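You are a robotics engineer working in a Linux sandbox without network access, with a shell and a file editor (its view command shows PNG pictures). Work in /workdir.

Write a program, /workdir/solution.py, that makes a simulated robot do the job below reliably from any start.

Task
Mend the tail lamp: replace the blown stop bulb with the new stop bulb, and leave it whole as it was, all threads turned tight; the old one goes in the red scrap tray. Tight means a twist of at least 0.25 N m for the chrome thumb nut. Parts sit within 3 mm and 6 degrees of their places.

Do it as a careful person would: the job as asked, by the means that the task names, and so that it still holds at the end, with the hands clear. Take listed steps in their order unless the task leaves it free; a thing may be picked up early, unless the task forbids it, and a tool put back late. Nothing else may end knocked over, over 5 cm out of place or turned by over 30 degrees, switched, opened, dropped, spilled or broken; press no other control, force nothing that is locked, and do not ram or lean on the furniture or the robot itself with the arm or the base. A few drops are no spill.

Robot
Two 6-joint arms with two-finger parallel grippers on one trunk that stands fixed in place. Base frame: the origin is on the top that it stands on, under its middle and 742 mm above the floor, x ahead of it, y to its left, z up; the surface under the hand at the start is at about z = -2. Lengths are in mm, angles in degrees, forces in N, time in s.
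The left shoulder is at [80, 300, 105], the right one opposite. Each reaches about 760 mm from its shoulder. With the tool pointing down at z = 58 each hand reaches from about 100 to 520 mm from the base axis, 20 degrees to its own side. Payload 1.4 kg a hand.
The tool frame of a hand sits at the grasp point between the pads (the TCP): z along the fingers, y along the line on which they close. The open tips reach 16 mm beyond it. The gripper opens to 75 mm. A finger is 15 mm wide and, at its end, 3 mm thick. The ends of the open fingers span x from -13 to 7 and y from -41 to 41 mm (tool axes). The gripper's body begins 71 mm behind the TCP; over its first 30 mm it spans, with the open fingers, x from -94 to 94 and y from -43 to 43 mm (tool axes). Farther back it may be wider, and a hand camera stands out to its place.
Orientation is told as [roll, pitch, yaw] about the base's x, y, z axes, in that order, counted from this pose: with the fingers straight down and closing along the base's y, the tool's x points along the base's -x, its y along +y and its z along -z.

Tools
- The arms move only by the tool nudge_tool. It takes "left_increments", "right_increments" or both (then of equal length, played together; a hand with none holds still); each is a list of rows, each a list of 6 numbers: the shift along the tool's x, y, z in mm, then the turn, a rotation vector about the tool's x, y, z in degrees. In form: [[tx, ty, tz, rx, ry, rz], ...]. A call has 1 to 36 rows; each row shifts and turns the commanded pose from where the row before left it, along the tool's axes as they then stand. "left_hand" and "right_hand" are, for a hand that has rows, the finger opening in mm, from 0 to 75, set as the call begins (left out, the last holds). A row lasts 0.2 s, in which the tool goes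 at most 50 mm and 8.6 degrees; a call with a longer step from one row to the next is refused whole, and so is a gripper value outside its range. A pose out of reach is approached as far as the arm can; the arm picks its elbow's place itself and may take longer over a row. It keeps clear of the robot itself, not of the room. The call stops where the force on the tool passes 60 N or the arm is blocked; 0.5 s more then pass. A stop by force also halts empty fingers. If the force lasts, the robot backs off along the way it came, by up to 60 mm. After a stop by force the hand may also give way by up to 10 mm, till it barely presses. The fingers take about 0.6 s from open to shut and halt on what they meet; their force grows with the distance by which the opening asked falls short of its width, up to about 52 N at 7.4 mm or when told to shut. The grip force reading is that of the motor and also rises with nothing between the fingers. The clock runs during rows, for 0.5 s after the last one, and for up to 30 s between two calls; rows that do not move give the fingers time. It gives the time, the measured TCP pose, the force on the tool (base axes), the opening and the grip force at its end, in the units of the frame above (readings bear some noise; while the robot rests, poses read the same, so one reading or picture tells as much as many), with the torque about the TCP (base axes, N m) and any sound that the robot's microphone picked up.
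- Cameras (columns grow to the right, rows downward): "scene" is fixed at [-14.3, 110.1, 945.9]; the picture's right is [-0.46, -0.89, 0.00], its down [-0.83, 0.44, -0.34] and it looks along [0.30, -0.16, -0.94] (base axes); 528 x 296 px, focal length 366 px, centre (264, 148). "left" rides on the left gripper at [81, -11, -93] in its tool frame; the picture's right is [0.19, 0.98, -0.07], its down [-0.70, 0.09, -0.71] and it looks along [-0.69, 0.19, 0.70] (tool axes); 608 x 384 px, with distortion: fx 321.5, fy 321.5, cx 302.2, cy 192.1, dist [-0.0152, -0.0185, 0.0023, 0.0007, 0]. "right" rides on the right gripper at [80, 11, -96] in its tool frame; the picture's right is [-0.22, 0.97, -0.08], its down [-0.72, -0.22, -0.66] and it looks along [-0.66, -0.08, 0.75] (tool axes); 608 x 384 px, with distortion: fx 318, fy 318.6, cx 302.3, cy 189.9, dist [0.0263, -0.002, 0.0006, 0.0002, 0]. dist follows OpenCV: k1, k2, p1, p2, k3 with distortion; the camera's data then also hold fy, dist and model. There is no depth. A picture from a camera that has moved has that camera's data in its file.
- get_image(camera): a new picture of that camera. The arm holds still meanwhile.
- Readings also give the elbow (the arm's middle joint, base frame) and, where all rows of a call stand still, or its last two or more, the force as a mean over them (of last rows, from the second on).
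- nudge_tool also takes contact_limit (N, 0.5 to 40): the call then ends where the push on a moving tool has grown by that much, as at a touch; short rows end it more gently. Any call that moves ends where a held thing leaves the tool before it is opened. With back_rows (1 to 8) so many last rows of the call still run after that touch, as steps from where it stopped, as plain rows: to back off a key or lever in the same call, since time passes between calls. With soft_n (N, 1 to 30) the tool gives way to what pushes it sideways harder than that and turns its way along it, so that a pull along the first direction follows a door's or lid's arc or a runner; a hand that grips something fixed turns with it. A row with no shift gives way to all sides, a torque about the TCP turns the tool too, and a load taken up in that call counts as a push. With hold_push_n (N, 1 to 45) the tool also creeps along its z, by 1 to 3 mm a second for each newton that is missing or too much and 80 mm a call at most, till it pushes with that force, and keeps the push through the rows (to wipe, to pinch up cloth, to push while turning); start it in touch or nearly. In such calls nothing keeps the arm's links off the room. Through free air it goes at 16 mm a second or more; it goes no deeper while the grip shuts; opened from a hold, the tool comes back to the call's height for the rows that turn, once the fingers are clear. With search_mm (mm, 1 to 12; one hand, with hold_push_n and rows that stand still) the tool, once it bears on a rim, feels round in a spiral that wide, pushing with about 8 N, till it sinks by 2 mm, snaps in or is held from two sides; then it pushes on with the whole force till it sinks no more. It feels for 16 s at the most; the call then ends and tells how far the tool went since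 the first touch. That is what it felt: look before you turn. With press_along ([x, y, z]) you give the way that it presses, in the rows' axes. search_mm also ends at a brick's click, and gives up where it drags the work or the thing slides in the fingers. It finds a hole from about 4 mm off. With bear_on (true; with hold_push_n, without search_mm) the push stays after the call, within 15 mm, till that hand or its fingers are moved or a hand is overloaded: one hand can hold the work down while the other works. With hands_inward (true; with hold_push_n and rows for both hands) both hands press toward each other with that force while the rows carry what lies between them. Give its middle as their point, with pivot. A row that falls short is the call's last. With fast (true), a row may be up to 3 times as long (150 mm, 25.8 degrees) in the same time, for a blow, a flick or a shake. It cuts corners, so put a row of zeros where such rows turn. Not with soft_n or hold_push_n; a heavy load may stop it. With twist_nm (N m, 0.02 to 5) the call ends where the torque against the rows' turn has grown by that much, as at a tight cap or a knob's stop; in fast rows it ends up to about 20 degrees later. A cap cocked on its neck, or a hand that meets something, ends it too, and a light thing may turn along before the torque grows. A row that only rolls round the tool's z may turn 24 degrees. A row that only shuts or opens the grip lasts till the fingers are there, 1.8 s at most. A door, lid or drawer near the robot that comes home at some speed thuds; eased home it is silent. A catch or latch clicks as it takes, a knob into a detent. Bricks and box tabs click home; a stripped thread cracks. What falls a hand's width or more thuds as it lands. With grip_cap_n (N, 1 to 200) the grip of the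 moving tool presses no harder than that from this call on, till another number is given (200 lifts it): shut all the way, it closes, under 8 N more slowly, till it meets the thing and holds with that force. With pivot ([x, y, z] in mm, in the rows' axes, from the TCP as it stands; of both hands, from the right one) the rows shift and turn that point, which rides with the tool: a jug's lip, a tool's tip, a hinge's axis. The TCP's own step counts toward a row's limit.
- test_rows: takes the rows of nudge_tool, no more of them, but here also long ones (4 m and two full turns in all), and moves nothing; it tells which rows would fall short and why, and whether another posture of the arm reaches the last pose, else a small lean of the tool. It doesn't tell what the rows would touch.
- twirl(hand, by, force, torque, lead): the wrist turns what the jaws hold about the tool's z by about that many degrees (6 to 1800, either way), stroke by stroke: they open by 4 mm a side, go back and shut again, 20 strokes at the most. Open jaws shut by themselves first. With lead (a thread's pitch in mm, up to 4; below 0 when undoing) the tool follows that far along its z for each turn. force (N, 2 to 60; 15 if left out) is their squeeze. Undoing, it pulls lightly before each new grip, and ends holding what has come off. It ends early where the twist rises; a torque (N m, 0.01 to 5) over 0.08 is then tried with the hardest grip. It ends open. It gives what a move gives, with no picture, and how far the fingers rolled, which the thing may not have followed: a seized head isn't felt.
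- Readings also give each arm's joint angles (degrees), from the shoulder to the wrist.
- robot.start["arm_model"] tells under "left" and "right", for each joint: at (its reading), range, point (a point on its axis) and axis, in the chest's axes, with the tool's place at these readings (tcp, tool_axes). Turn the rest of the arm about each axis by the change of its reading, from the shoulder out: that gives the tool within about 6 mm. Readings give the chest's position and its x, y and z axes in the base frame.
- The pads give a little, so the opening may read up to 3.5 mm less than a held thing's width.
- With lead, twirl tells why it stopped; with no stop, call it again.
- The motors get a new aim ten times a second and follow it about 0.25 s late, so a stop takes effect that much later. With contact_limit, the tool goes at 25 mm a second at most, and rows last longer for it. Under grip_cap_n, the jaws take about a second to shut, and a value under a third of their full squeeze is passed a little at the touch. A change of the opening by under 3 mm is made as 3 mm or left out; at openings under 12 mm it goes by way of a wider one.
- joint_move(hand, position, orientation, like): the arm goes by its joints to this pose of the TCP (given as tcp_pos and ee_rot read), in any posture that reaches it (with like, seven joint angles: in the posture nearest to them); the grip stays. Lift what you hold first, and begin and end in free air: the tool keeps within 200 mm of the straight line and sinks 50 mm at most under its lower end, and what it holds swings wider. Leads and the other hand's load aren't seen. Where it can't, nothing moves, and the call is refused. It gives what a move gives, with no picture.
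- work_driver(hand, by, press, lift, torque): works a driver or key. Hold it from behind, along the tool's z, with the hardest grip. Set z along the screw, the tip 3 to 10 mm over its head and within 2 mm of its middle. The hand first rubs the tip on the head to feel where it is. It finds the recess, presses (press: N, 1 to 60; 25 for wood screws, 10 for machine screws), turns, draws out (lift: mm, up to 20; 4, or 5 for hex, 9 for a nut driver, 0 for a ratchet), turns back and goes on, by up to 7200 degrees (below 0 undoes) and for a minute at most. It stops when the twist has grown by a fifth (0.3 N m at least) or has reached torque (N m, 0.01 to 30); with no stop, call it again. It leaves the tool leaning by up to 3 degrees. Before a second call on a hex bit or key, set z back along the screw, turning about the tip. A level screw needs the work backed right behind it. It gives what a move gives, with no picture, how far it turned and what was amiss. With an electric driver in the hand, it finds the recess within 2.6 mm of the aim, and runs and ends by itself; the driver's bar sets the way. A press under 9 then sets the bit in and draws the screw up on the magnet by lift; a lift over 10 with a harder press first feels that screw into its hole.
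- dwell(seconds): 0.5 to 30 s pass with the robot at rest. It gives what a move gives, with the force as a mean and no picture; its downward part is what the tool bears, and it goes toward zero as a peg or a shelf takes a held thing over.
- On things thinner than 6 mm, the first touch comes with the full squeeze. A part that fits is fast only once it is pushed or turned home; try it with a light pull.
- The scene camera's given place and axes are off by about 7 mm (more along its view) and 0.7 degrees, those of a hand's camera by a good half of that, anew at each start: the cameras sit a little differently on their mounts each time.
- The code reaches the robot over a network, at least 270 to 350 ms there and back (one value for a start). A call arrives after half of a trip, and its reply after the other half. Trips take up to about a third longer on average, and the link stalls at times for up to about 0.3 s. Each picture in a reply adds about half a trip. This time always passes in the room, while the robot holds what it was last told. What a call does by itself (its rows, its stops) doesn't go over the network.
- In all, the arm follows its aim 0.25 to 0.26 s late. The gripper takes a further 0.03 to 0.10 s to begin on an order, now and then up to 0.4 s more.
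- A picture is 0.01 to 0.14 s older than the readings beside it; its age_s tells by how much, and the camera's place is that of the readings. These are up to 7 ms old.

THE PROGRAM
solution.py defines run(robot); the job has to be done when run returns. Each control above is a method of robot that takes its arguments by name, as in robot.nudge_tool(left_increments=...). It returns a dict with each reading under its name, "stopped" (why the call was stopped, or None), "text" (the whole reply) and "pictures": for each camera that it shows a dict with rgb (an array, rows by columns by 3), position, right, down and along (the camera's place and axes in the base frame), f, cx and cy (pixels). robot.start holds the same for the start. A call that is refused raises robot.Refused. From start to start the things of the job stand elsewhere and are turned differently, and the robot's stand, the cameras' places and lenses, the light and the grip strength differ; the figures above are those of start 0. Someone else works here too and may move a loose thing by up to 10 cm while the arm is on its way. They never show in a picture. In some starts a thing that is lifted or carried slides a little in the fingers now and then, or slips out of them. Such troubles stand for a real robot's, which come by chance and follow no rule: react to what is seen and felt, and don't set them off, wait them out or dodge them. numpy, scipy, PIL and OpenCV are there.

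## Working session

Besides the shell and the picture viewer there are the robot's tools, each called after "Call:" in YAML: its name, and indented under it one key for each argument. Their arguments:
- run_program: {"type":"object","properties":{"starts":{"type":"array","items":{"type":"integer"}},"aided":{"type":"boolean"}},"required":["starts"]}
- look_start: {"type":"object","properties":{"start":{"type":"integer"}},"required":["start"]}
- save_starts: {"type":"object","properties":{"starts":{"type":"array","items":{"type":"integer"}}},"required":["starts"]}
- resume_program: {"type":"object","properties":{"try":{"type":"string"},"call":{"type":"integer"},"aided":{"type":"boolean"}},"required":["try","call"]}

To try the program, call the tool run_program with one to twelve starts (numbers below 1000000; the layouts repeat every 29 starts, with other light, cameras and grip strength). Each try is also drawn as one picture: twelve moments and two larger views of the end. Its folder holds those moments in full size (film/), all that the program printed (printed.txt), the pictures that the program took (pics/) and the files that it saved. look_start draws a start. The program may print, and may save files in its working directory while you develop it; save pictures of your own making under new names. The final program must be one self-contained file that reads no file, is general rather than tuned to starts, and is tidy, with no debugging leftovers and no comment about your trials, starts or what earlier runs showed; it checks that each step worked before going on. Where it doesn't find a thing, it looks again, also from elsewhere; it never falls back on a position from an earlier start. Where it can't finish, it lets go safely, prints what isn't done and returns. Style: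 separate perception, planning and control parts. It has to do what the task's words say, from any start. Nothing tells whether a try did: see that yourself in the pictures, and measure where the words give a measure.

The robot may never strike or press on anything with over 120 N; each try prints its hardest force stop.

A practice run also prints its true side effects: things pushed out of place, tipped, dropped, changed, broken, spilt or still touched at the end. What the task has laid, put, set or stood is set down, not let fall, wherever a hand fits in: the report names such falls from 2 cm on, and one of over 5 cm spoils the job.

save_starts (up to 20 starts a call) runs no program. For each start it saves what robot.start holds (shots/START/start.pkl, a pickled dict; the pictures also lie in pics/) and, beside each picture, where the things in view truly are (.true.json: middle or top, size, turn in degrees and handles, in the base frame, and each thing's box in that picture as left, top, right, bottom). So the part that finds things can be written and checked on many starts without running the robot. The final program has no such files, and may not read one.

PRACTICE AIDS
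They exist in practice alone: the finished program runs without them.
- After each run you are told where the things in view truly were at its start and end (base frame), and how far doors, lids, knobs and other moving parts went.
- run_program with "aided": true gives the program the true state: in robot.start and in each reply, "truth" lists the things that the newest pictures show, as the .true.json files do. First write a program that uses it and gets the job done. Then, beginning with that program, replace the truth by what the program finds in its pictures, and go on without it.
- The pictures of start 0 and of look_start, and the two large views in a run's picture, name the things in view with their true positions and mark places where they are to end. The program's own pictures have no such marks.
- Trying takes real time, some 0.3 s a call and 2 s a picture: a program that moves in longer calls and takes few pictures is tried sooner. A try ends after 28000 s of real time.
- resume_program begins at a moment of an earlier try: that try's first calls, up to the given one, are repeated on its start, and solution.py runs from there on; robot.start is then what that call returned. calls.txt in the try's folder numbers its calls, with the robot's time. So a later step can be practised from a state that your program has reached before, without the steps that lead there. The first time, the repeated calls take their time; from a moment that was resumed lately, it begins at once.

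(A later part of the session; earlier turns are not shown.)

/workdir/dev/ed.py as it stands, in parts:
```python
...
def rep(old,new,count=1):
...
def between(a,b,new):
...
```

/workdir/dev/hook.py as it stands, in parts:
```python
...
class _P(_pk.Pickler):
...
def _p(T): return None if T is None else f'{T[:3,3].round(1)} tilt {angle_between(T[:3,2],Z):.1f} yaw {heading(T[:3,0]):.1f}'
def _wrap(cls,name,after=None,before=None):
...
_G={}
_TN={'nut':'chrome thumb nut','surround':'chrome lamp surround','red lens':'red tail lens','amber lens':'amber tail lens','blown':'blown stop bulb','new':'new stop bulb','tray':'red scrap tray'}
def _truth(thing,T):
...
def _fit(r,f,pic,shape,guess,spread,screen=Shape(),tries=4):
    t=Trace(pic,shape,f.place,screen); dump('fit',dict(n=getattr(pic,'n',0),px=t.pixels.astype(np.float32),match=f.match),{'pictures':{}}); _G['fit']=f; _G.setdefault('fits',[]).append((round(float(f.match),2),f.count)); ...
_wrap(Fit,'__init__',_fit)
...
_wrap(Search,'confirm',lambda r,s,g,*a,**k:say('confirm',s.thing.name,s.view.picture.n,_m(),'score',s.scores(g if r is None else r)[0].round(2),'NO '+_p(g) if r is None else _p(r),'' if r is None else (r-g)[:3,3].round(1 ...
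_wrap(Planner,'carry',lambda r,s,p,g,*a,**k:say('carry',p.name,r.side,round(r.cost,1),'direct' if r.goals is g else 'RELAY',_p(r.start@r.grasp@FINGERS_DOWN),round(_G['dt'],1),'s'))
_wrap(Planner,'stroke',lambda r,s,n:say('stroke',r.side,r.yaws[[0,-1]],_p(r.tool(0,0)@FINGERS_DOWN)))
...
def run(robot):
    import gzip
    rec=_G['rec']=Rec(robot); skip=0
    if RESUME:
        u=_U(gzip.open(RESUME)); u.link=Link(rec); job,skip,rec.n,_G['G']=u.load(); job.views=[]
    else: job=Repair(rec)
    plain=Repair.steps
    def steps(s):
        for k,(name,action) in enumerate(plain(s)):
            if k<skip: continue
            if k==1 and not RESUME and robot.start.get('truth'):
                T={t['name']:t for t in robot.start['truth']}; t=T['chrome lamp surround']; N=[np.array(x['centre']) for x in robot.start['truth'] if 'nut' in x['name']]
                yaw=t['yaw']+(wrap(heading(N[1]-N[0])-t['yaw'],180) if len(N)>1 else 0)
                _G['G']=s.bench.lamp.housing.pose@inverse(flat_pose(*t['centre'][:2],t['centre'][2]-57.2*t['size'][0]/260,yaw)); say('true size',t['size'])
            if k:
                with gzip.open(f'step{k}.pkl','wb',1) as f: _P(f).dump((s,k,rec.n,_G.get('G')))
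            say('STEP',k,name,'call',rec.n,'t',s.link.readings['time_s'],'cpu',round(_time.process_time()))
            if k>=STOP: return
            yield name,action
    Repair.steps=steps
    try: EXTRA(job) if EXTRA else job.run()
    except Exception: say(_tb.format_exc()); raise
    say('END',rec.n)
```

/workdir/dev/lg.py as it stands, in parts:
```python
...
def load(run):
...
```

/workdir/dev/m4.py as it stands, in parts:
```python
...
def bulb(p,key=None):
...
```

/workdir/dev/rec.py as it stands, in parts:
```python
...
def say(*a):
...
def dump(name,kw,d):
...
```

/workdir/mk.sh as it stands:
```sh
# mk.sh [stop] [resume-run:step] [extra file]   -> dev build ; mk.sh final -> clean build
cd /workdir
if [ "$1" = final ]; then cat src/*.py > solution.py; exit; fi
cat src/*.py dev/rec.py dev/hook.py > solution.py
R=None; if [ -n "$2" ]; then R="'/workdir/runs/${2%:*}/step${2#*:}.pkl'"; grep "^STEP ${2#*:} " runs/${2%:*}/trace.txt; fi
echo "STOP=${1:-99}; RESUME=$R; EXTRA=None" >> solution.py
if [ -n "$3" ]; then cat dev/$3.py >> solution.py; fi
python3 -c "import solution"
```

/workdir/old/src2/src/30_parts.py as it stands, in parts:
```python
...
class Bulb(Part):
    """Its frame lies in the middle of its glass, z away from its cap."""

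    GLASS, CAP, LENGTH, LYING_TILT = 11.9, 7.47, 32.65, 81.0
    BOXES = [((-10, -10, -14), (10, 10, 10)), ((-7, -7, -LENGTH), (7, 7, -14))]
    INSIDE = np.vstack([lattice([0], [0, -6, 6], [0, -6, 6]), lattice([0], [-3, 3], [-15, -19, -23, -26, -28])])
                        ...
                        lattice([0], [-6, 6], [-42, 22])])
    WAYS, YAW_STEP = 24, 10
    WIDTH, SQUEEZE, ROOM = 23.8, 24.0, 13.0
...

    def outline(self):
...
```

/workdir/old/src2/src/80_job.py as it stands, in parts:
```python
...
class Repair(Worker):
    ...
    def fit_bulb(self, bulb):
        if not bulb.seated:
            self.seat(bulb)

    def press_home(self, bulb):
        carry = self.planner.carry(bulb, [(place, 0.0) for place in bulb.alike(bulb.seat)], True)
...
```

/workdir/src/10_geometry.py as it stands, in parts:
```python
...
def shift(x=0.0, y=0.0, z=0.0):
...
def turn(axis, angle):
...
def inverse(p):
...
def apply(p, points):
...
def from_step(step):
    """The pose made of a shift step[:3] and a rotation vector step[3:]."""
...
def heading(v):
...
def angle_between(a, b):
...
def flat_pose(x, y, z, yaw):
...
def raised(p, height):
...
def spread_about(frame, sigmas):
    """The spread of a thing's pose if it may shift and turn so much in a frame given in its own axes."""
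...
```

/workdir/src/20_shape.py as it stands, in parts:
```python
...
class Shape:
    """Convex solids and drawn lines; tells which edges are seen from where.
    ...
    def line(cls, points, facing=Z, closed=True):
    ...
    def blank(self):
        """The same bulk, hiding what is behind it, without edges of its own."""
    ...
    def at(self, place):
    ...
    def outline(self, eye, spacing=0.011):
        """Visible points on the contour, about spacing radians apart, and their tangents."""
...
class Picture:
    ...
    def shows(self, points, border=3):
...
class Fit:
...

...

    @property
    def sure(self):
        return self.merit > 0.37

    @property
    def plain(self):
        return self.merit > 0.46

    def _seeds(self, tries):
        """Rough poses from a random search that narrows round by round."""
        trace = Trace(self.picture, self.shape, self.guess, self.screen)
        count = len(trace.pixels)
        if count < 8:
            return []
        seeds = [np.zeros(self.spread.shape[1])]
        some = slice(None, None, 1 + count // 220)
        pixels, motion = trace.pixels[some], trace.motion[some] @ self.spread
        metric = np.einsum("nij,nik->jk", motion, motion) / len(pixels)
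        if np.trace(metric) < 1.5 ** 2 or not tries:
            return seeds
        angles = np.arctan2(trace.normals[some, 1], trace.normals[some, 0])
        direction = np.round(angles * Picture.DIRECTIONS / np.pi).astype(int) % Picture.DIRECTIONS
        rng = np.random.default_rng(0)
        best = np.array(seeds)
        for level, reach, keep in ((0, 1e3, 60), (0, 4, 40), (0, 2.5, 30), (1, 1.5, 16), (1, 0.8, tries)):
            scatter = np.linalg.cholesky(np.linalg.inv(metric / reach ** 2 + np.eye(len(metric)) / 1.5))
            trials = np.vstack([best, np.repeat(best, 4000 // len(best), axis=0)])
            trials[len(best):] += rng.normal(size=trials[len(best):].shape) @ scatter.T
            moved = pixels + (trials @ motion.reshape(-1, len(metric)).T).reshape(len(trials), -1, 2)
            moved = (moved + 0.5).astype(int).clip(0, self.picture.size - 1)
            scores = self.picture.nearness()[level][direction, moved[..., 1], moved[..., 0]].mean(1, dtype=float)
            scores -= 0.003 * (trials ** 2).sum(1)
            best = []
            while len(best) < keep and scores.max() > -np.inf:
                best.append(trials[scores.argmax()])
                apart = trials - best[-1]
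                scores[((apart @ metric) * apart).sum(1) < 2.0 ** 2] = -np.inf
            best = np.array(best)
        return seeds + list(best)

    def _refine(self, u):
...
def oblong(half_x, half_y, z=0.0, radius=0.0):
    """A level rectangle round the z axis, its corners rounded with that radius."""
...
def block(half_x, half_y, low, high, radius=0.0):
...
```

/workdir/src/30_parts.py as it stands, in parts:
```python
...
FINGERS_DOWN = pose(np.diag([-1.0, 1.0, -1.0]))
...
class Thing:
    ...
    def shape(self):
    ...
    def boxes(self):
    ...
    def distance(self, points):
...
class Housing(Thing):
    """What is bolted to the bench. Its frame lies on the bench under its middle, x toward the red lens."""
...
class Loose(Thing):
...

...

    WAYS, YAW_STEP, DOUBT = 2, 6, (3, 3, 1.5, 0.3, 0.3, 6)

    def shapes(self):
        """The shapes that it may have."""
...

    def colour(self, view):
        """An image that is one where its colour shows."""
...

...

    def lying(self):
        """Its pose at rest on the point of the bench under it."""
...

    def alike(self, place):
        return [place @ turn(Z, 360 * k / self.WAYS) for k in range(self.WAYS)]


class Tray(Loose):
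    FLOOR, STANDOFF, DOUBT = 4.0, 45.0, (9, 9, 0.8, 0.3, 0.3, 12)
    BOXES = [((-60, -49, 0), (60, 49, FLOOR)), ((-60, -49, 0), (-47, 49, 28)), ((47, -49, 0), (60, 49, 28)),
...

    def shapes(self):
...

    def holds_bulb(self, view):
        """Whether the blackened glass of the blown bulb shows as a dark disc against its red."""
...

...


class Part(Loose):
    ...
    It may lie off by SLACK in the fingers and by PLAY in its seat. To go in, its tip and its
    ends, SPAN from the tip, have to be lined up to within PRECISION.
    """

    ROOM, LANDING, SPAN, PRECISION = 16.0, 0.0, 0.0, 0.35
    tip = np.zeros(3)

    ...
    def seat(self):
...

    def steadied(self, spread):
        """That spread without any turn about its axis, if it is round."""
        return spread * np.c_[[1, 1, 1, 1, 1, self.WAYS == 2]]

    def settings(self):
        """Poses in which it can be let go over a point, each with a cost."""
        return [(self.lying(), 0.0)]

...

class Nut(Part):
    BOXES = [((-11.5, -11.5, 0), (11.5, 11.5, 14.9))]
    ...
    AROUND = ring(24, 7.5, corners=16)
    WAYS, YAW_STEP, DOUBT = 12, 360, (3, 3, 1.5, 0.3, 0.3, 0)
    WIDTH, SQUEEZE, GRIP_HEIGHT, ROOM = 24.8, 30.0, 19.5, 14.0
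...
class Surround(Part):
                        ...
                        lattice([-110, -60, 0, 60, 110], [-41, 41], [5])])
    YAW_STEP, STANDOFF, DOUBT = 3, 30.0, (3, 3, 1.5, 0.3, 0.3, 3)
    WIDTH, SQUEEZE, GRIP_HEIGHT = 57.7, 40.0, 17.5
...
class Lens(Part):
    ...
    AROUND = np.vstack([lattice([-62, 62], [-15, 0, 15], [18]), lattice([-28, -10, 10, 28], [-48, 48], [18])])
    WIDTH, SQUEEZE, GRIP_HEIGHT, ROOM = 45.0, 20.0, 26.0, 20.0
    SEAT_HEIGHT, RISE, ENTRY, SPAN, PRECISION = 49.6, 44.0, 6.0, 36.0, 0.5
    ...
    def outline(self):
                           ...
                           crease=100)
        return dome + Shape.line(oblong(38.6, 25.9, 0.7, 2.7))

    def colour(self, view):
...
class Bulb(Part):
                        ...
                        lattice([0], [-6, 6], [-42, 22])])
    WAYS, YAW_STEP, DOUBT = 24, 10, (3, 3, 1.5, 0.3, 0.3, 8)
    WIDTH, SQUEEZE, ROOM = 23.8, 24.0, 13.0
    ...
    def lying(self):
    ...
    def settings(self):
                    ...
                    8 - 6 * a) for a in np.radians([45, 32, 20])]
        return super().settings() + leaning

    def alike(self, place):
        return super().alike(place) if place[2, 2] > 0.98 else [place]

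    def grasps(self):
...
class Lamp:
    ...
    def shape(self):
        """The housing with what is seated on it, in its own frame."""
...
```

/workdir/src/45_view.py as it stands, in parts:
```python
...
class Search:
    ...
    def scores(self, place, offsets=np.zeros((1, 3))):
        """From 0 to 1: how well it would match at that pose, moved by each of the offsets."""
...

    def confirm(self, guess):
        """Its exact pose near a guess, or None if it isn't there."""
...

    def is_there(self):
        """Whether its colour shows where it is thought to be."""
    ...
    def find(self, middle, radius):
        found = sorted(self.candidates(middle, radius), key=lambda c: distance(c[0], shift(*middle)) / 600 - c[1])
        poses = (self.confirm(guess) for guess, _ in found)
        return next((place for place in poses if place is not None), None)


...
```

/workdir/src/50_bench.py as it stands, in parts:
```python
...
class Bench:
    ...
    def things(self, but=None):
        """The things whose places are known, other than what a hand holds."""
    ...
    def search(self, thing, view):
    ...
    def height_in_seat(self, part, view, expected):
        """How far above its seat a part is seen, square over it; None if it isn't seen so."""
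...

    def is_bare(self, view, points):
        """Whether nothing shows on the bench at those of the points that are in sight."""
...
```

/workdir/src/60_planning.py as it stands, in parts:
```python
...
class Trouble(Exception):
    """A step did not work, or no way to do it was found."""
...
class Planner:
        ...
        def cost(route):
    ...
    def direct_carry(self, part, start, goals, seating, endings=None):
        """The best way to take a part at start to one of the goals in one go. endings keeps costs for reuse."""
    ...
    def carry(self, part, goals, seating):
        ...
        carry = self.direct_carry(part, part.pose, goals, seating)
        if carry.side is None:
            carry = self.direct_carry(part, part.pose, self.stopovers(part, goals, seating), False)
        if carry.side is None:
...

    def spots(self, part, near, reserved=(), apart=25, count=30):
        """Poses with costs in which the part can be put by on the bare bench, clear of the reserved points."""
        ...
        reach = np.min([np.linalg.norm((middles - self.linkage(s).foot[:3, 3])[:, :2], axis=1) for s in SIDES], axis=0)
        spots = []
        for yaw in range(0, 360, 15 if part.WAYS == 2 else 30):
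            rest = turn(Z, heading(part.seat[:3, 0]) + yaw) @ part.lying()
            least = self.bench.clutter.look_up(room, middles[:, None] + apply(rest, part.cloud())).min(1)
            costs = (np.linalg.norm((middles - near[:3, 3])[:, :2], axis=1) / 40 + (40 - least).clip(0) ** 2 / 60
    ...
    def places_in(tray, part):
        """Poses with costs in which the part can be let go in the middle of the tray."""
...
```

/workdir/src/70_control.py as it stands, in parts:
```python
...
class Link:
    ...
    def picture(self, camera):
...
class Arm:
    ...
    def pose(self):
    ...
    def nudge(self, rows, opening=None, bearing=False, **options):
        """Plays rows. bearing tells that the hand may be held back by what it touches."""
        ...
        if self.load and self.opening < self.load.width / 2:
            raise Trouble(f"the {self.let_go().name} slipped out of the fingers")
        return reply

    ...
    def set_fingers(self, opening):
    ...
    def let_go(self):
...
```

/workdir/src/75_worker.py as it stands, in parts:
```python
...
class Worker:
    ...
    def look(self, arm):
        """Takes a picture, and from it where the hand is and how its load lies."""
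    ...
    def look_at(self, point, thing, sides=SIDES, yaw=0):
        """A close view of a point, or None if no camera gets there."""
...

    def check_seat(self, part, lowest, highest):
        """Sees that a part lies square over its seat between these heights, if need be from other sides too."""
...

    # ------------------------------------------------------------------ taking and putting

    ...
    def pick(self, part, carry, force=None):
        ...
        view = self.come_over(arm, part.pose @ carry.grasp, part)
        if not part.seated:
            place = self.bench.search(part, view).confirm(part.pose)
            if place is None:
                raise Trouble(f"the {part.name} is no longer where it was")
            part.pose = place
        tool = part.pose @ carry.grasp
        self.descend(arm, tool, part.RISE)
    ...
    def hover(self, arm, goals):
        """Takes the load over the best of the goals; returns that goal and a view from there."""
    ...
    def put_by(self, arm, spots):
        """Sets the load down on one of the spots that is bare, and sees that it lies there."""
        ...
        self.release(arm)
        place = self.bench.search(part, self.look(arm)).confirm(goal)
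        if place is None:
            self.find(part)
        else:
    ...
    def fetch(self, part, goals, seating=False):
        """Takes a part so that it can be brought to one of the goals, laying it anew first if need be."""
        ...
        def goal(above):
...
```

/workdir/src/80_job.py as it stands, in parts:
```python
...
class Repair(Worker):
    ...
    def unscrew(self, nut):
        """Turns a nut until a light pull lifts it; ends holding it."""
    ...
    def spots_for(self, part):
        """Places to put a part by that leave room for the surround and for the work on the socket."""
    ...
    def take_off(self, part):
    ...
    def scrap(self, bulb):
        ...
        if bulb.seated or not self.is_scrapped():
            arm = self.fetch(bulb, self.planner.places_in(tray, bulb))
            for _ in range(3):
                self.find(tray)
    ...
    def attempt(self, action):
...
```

View /workdir/dev/m.png

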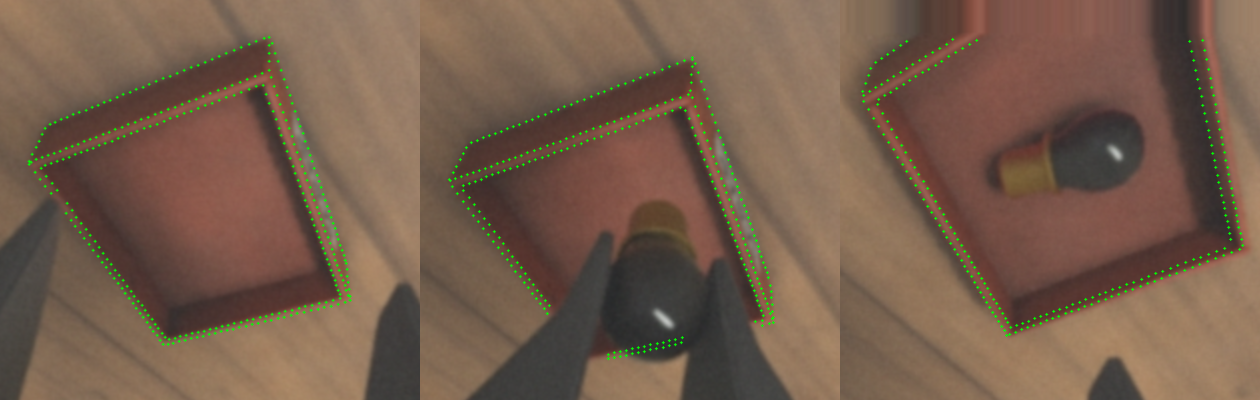

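```bash
cd /workdir && rm -rf old/src3 && cp -r src old/src3 && cd dev && cat > e1.py <<'E'
from ed import *
between('''    WAYS, YAW_STEP, DOUBT = 2, 6, (3, 3''','    def colour','''    WAYS, YAW_STEP, DOUBT = 2, 6, (4, 4, 2.2, 0.5, 0.5, 8)
    fallen = False

    def guises(self, guess):
        """The shapes and poses that it may have where something like it shows."""
        return [(self.shape, guess)]

''')
rep("(9, 9, 0.8, 0.3, 0.3, 12)","(10, 10, 2.2, 0.6, 0.6, 12)")
between("    def shapes(self):","    def holds_bulb",'''    def guises(self, guess):
        return [(block(x, y, 0, 25.5, 2) + Shape.line(oblong(x - 3, y - 3, 25.5)), guess @ turn(Z, yaw))
                for x, y, yaw in itertools.product((51.5, 54, 56.5, 59), (43, 45, 47), (0, 90))]

''')
rep("WAYS, YAW_STEP, DOUBT = 12, 360, (3, 3, 1.5, 0.3, 0.3, 0)","WAYS, YAW_STEP, TUMBLES = 12, 360, [(Y, 180), (Y, 90)]")
rep("3, 30.0, (3, 3, 1.5, 0.3, 0.3, 3)","3, 30.0, (4, 4, 2.2, 0.5, 0.5, 3)")
rep("WAYS, YAW_STEP, DOUBT = 24, 10, (3, 3, 1.5, 0.3, 0.3, 8)","WAYS, YAW_STEP = 24, 10")
rep('''    WIDTH, SQUEEZE, GRIP_HEIGHT, ROOM = 45.0''','''    TUMBLES = [(Y, 180), (Y, 94), (X, 97)]
    WIDTH, SQUEEZE, GRIP_HEIGHT, ROOM = 45.0''')
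rep('''        return dome + Shape.line(oblong(38.6, 25.9, 0.7, 2.7))
''','''        flange = oblong(38.6, 25.9, 0.7, 2.7)
        return dome + Shape.line(flange) + Shape.line(flange, -Z)

    @property
    def on_side(self):
        return abs(self.pose[2, 1]) > 0.75

    @property
    def width(self):
        return 38 * self.size if self.on_side else super().width

    def odd_grasps(self):
        across = self.about_middle(turn(X, 90 * self.on_side))
        return [across @ grasp for grasp in super().odd_grasps()]
''')
rep('''    ROOM, LANDING, SPAN, PRECISION = 16.0, 0.0, 0.0, 0.35
''','''    ROOM, LANDING, SPAN, PRECISION, TUMBLES = 16.0, 0.0, 0.0, 0.35, []
''')
rep('''to within PRECISION.
''','''to within PRECISION. Once it has fallen, it may
    also lie turned over by one of the TUMBLES.
''')
between('''    def settings(self):
        """Poses in which it can''','class Nut(Part)','''    @property
    def middle(self):
        return (self.boxes[:, 0].min(0) + self.boxes[:, 1].max(0)) / 2

    def about_middle(self, rotation):
        return shift(*self.middle) @ rotation @ shift(*-self.middle)

    def lowest(self, place):
        return apply(place, self.shape.edges[:, :2])[..., 2].min()

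    def resting(self, rotation):
        """Its pose when it is turned so and touches the bench, with its middle over the origin."""
        return shift(*-apply(rotation, self.middle)[:2], -self.lowest(rotation)) @ rotation

    @property
    def perched(self):
        """Whether it lies on something other than the bench."""
        return self.lowest(self.pose) > 12 or 8 < angle_between(self.pose[:3, 2], Z) < 55

    def guises(self, guess):
        base = flat_pose(*apply(guess, self.middle)[:2], 0, heading(guess[:3, 0]))
        return super().guises(guess) + [(self.shape, base @ self.resting(turn(Z, yaw) @ turn(*tumble)))
                                        for tumble in self.TUMBLES * self.fallen for yaw in range(0, 360, 20)]

    def mishaps(self, count):
        """Random poses in which it may have come to lie on the lamp, below where it was."""
        rng, lamp = np.random.default_rng(0), self.housing.pose
        last = inverse(lamp) @ self.pose
        for spread in np.linspace(0, 1.5, count):
            rest = turn(*self.TUMBLES[rng.integers(len(self.TUMBLES))]) if self.TUMBLES and rng.random() < 0.5 \\
                else pose(self.lying()[:3, :3])
            yaw = heading(last[:3, 0]) + (spread * rng.normal(0, 1400 / self.SPAN) if self.SPAN else rng.uniform(0, 360))
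            tilt = from_step(rng.normal(size=6) * spread * [0, 0, 0, 14, 14, 0])
            x, y = np.clip(apply(last, self.middle)[:2] + spread * rng.normal(0, [25, 16]), [-135, -32], [135, 32])
            level = rng.choice([55, 55, 55, 87]) * self.size - self.SPAN * abs((tilt @ turn(Z, yaw))[2, 0]) * 0.7
            yield lamp @ shift(x, y, level) @ self.resting(tilt @ turn(Z, yaw) @ rest)

    def odd_grasps(self):
        return [shift(*self.middle) @ turn(Y, pitch) @ shift(z=12) @ FINGERS_DOWN for pitch in range(45, 316, 15)]

    def grasps(self):
        """Poses of the tool in its frame, each with a cost and whether it can be seated so."""
        grasps = [(shift(z=self.GRIP_HEIGHT - 10 + abs(pitch) / 10) @ turn(Y, pitch) @ shift(z=10) @ FINGERS_DOWN,
                   abs(pitch) / 4, True) for pitch in (0, -10, 10, -20, 20, -30)]
        return grasps + [(grasp, 8, False) for grasp in self.odd_grasps() if self.pose[2, 2] < 0.85]


''')
rep('''    def settings(self):
        leaning''','''    def settings(self):
        """Poses in which it can be let go over a point, each with a cost."""
        leaning''')
rep("return super().settings() + leaning","return [(self.lying(), 0.0)] + leaning")
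rep('''        return super().alike(place) if place[2, 2] > 0.98 else [place]
''','''        if place[2, 2] > 0.9:
            return super().alike(place)
        return [flat_pose(*place[:3, 3], heading(place[:3, 2])) @ turn(Y, angle_between(place[:3, 2], Z))]
''')
between("    def confirm(self, guess):","    def is_there",'''    def fit(self, shape, guess):
        return self.view.fit(shape, guess, spread_about(inverse(pose(guess[:3, :3])), self.thing.DOUBT), self.others)

    def confirm(self, guess):
        """Its exact pose near a guess, or None if it isn't there."""
        fit = self.fit(self.thing.shape, guess)
        return max(self.thing.alike(fit.pose), key=lambda place: place[:3, 0] @ guess[:3, 0]) if fit.sure else None

''')
rep('''        poses = (self.confirm(guess) for guess, _ in found)
        return next((place for place in poses if place is not None), None)
''','''        for guess, _ in found:
            fit = max((self.fit(*guise) for guise in self.thing.guises(guess)), key=lambda fit: fit.merit)
            if fit.plain or fit.sure and (self.thing.fallen or self.scores(fit.pose)[0] > 0.3):
                return fit.pose
        return None
''')
rep('''        return self.view.fit(shape, guess, spread_about(inverse(pose(guess[:3, :3])), self.thing.DOUBT), self.others)
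''','''        spread = self.thing.steadied(spread_about(inverse(pose(guess[:3, :3])), self.thing.DOUBT))
        return self.view.fit(shape, guess, spread, self.others)
''')
rep("return max(self.thing.alike(fit.pose), key=lambda place: place[:3, 0] @ guess[:3, 0]) if fit.sure else None","return fit.pose if fit.sure else None")
S='''    def steadied(self, spread):
        """That spread without any turn about its axis, if it is round."""
        return spread * np.c_[[1, 1, 1, 1, 1, self.WAYS == 2]]

'''
rep(S,''); rep('''    def alike(self, place):
        return [place @''',S+'''    def alike(self, place):
        return [place @''')
rep('''    def is_bare(self''','''    def hunt(self, part, views):
        """The pose of a part that has fallen on the lamp, by its edges in several views; or None."""
        others = self.lamp.shape().at(self.lamp.housing.pose).blank()
        wide, near, tight = (part.steadied(spread_about(shift(*part.middle), np.repeat(sigmas, 3)))
                             for sigmas in ((9, 11 - part.SPAN / 20), (2.5, 3), (0.8, 1)))
        fits = [view.fit(part.shape, guess, wide, others, 2) for view, guess in zip(itertools.cycle(views), part.mishaps(240))]
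        best, most = None, 0.39
        for fit in sorted(fits, key=lambda fit: -fit.merit)[:30]:
            for view in views * 2:
                other = view.fit(part.shape, fit.pose, near, others, 2)
                fit = other if other.merit > 0.25 else fit
            again = [view.fit(part.shape, fit.pose, tight, others, 0) for view in views]
            merit = sum(f.match * f.count for f in again) / sum(f.count + 15 for f in again)
            if merit > most:
                best, most = fit.pose, merit
        return best

    def is_bare(self''')
between('''        if carry.side is None:
            elsewhere''','''        if carry.side is None:
            raise''','''        for tilt in (0, 25, 45, 90, 105)[:5 if part.TUMBLES else 1]:
            if carry.side is None:
                rest = part.resting(turn(Y, tilt)) if tilt else None
                elsewhere = [spot for spot in self.spots(part, goals[0][0], rest=rest) if distance(spot[0], part.pose) > 60]
                carry = self.direct_carry(part, part.pose, elsewhere, False)
''')
rep("reserved=(), apart=25, count=30):","reserved=(), apart=25, count=30, rest=None):")
rep('''        spots = []
        for yaw in range(0, 360, 15 if part.WAYS == 2 else 30):
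            rest = turn(Z, heading(part.seat[:3, 0]) + yaw) @ part.lying()
''','''        spots, lying = [], part.lying() if rest is None else rest
        for yaw in range(0, 360, 15 if part.WAYS == 2 else 30):
            rest = turn(Z, heading(part.seat[:3, 0]) + yaw) @ lying
''')
rep('''            raise Trouble(f"the {self.let_go().name} slipped out of the fingers")
''','''            self.load.fallen = True
            raise Trouble(f"the {self.let_go().name} slipped out of the fingers")
''')
between("    def check_seat(self","    # ------------------------------------------------------------------ taking",'''    def is_in_seat(self, part, view, lowest, highest):
        """Whether a part is seen square over its seat between these heights; if so, it counts as seated."""
        height = self.bench.height_in_seat(part, view, (lowest + highest) / 2) if view else None
        part.seated = height is not None and lowest - self.LEEWAY < height < highest + self.LEEWAY
        if part.seated:
            part.pose, part.fallen = raised(part.seat, np.clip(height, lowest, highest)), False
        return part.seated

    def check_seat(self, part, lowest, highest):
        """Sees that a part is in its seat, if need be from other sides too."""
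        part.pose, part.seated, part.fallen = raised(part.seat, highest), False, True
        views = (self.look(self.busy) if yaw is None else self.look_at(part.pose[:3, 3], part, yaw=yaw)
                 for yaw in (None, 0, 70))
        if not any(self.is_in_seat(part, view, lowest, highest) for view in views):
            raise Trouble(f"the {part.name} does not sit right")

    def locate(self, part):
        """Finds a part that is out of its seat. If it fell over the lamp, it may be back in it or lie on the lamp."""
        point = apply(part.pose, part.middle) * (X + Y) + Housing.PLATE_TOP * Z
        if part.fallen and self.bench.lamp.housing.distance(point) < 30 + part.SPAN:
            views = list(filter(None, (self.look_at(point, part, yaw=yaw) for yaw in (-90, 0, 90))))
            if any(self.is_in_seat(part, view, 0, part.LANDING) for view in views):
                return
            place = self.bench.hunt(part, views)
            if place is not None:
                part.pose = place
                return
        self.find(part)

''')
rep('''        if not part.seated:
            self.find(part)
        for _ in range(4):''','''        for _ in range(5):''')
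rep('''        place = self.bench.search(part, self.look(arm)).confirm(goal)
        if place is None:
''','''        tipped = abs(goal[2, 2] - part.lying()[2, 2]) > 0.05
        place = None if tipped else self.bench.search(part, self.look(arm)).confirm(goal)
        part.fallen = place is None
        if part.fallen:
''')
rep('''        if not part.seated:
            self.find(part)
        if part.seated:
            spots = self.spots_for(part)
            self.put_by(self.unscrew(part) if isinstance(part, Nut) else self.fetch(part, spots), spots)
''','''        if not part.seated:
            self.locate(part)
        if part.seated or part.perched:
            spots = self.spots_for(part)
            self.put_by(self.unscrew(part) if isinstance(part, Nut) and part.seated else self.fetch(part, spots), spots)
''')
rep('''            arm = self.fetch(bulb, self.planner.places_in(tray, bulb))
''','''            if not bulb.seated:
                self.locate(bulb)
            arm = self.fetch(bulb, self.planner.places_in(tray, bulb))
''')
rep('''        if not part.seated:
            self.seat(part)
''','''        if not part.seated:
            self.locate(part)
        if not part.seated:
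            self.seat(part)
''')
rep("_wrap(Planner,'carry'","""_wrap(Search,'find',lambda r,s,m,*a:say('confirm',s.thing.name,s.view.picture.n,f"m{_G['best']:.2f}",'score',0 if r is None else s.scores(r)[0].round(2),'NO' if r is None else _p(r),_truth(s.thing,r)),lambda *a:_G.update(best=0))
_wrap(Bench,'hunt',lambda r,b,p,v:say('hunt',p.name,[x.picture.n for x in v],_p(r),_truth(p,r),round(_G['dt']),'s; truth',[(apply(_G['G'],t['centre']).round(),t['tilt']) for k,n in _TN.items() if k in p.name for t in _G['rec'].things().get(n,[])]),lambda b,p,v:_save(f'hunt{v[0].picture.n}.pkl',(b,p,[(x.picture.n,x.camera) for x in v])))
def _save(name,o):
    import gzip
    with gzip.open(name,'wb',1) as f: _P(f).dump(o)
_wrap(Planner,'carry'""")
rep("_G['fit']=f;","_G['fit']=f; _G['best']=max(_G.get('best',0),f.merit);")
rep("job.views=[]\n","job.views=[]\n        for t in [job.bench.lamp.housing]+job.bench.lamp.parts: t.design=t.outline()\n")
E
python3 e1.py; cat > x5.py <<'E'
def _drop(j,arm):
    p=arm.load; arm.load=None; arm.set_fingers(p.width+10); arm.nudge([arm.STILL]*3); arm.load=p
    try: arm.set_fingers(0); say('DROP failed'); 
    except Trouble: pass
def EXTRA(j):
    n=j.bench.lamp.nuts[0]; goals=[(p,0.) for p in n.alike(n.seat)]
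    for off,tilt in (((-14,5),0),((5,3),0),((-18,-8),40),((3,22),0),((-45,0),0),((6,-20),35)):
        say('DROPTEST',off,tilt)
        def go():
            if not n.seated: j.locate(n)
            if n.seated: j.take_off(n)
            arm=j.fetch(n,goals,True); j.hover(arm,[(p@shift(z=26*(off[0]<-30)+tilt/8)@turn(Y,tilt),0.) for p in n.alike(n.seat@shift(*off))]); _drop(j,arm)
        j.attempt(go)
    j.attempt(lambda:j.take_off(n))
E
cd ..; sh mk.sh 99 020_start120:9 x5
```

```text
STEP 9 put back the nut at the red end call 395 t 1075.6 cpu 156
```

```bash
cd /workdir && ls && wc src/* && cat mk.sh && cat dev/x5.py
```

```text
dev
mk.sh
old
pics
runs
shots
solution.py
src
start0
   110    367   2785 src/10_geometry.py
   284   1734  14561 src/20_shape.py
   385   2376  18132 src/30_parts.py
   156    986   8187 src/40_calibration.py
   239   1516  13196 src/45_view.py
   132    791   7152 src/50_bench.py
   235   1604  12642 src/60_planning.py
   216   1079   9849 src/70_control.py
   334   1674  15621 src/75_worker.py
   192    777   8482 src/80_job.py
  2283  12904 110607 total
# mk.sh [stop] [resume-run:step] [extra file]   -> dev build ; mk.sh final -> clean build
cd /workdir
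if [ "$1" = final ]; then cat src/*.py > solution.py; exit; fi
cat src/*.py dev/rec.py dev/hook.py > solution.py
R=None; if [ -n "$2" ]; then R="'/workdir/runs/${2%:*}/step${2#*:}.pkl'"; grep "^STEP ${2#*:} " runs/${2%:*}/trace.txt; fi
echo "STOP=${1:-99}; RESUME=$R; EXTRA=None" >> solution.py
if [ -n "$3" ]; then cat dev/$3.py >> solution.py; fi
python3 -c "import solution"
def _drop(j,arm):
    p=arm.load; arm.load=None; arm.set_fingers(p.width+10); arm.nudge([arm.STILL]*3); arm.load=p
    try: arm.set_fingers(0); say('DROP failed'); 
    except Trouble: pass
def EXTRA(j):
    n=j.bench.lamp.nuts[0]; goals=[(p,0.) for p in n.alike(n.seat)]
    for off,tilt in (((-14,5),0),((5,3),0),((-18,-8),40),((3,22),0),((-45,0),0),((6,-20),35)):
        say('DROPTEST',off,tilt)
        def go():
            if not n.seated: j.locate(n)
            if n.seated: j.take_off(n)
            arm=j.fetch(n,goals,True); j.hover(arm,[(p@shift(z=26*(off[0]<-30)+tilt/8)@turn(Y,tilt),0.) for p in n.alike(n.seat@shift(*off))]); _drop(j,arm)
        j.attempt(go)
    j.attempt(lambda:j.take_off(n))
```

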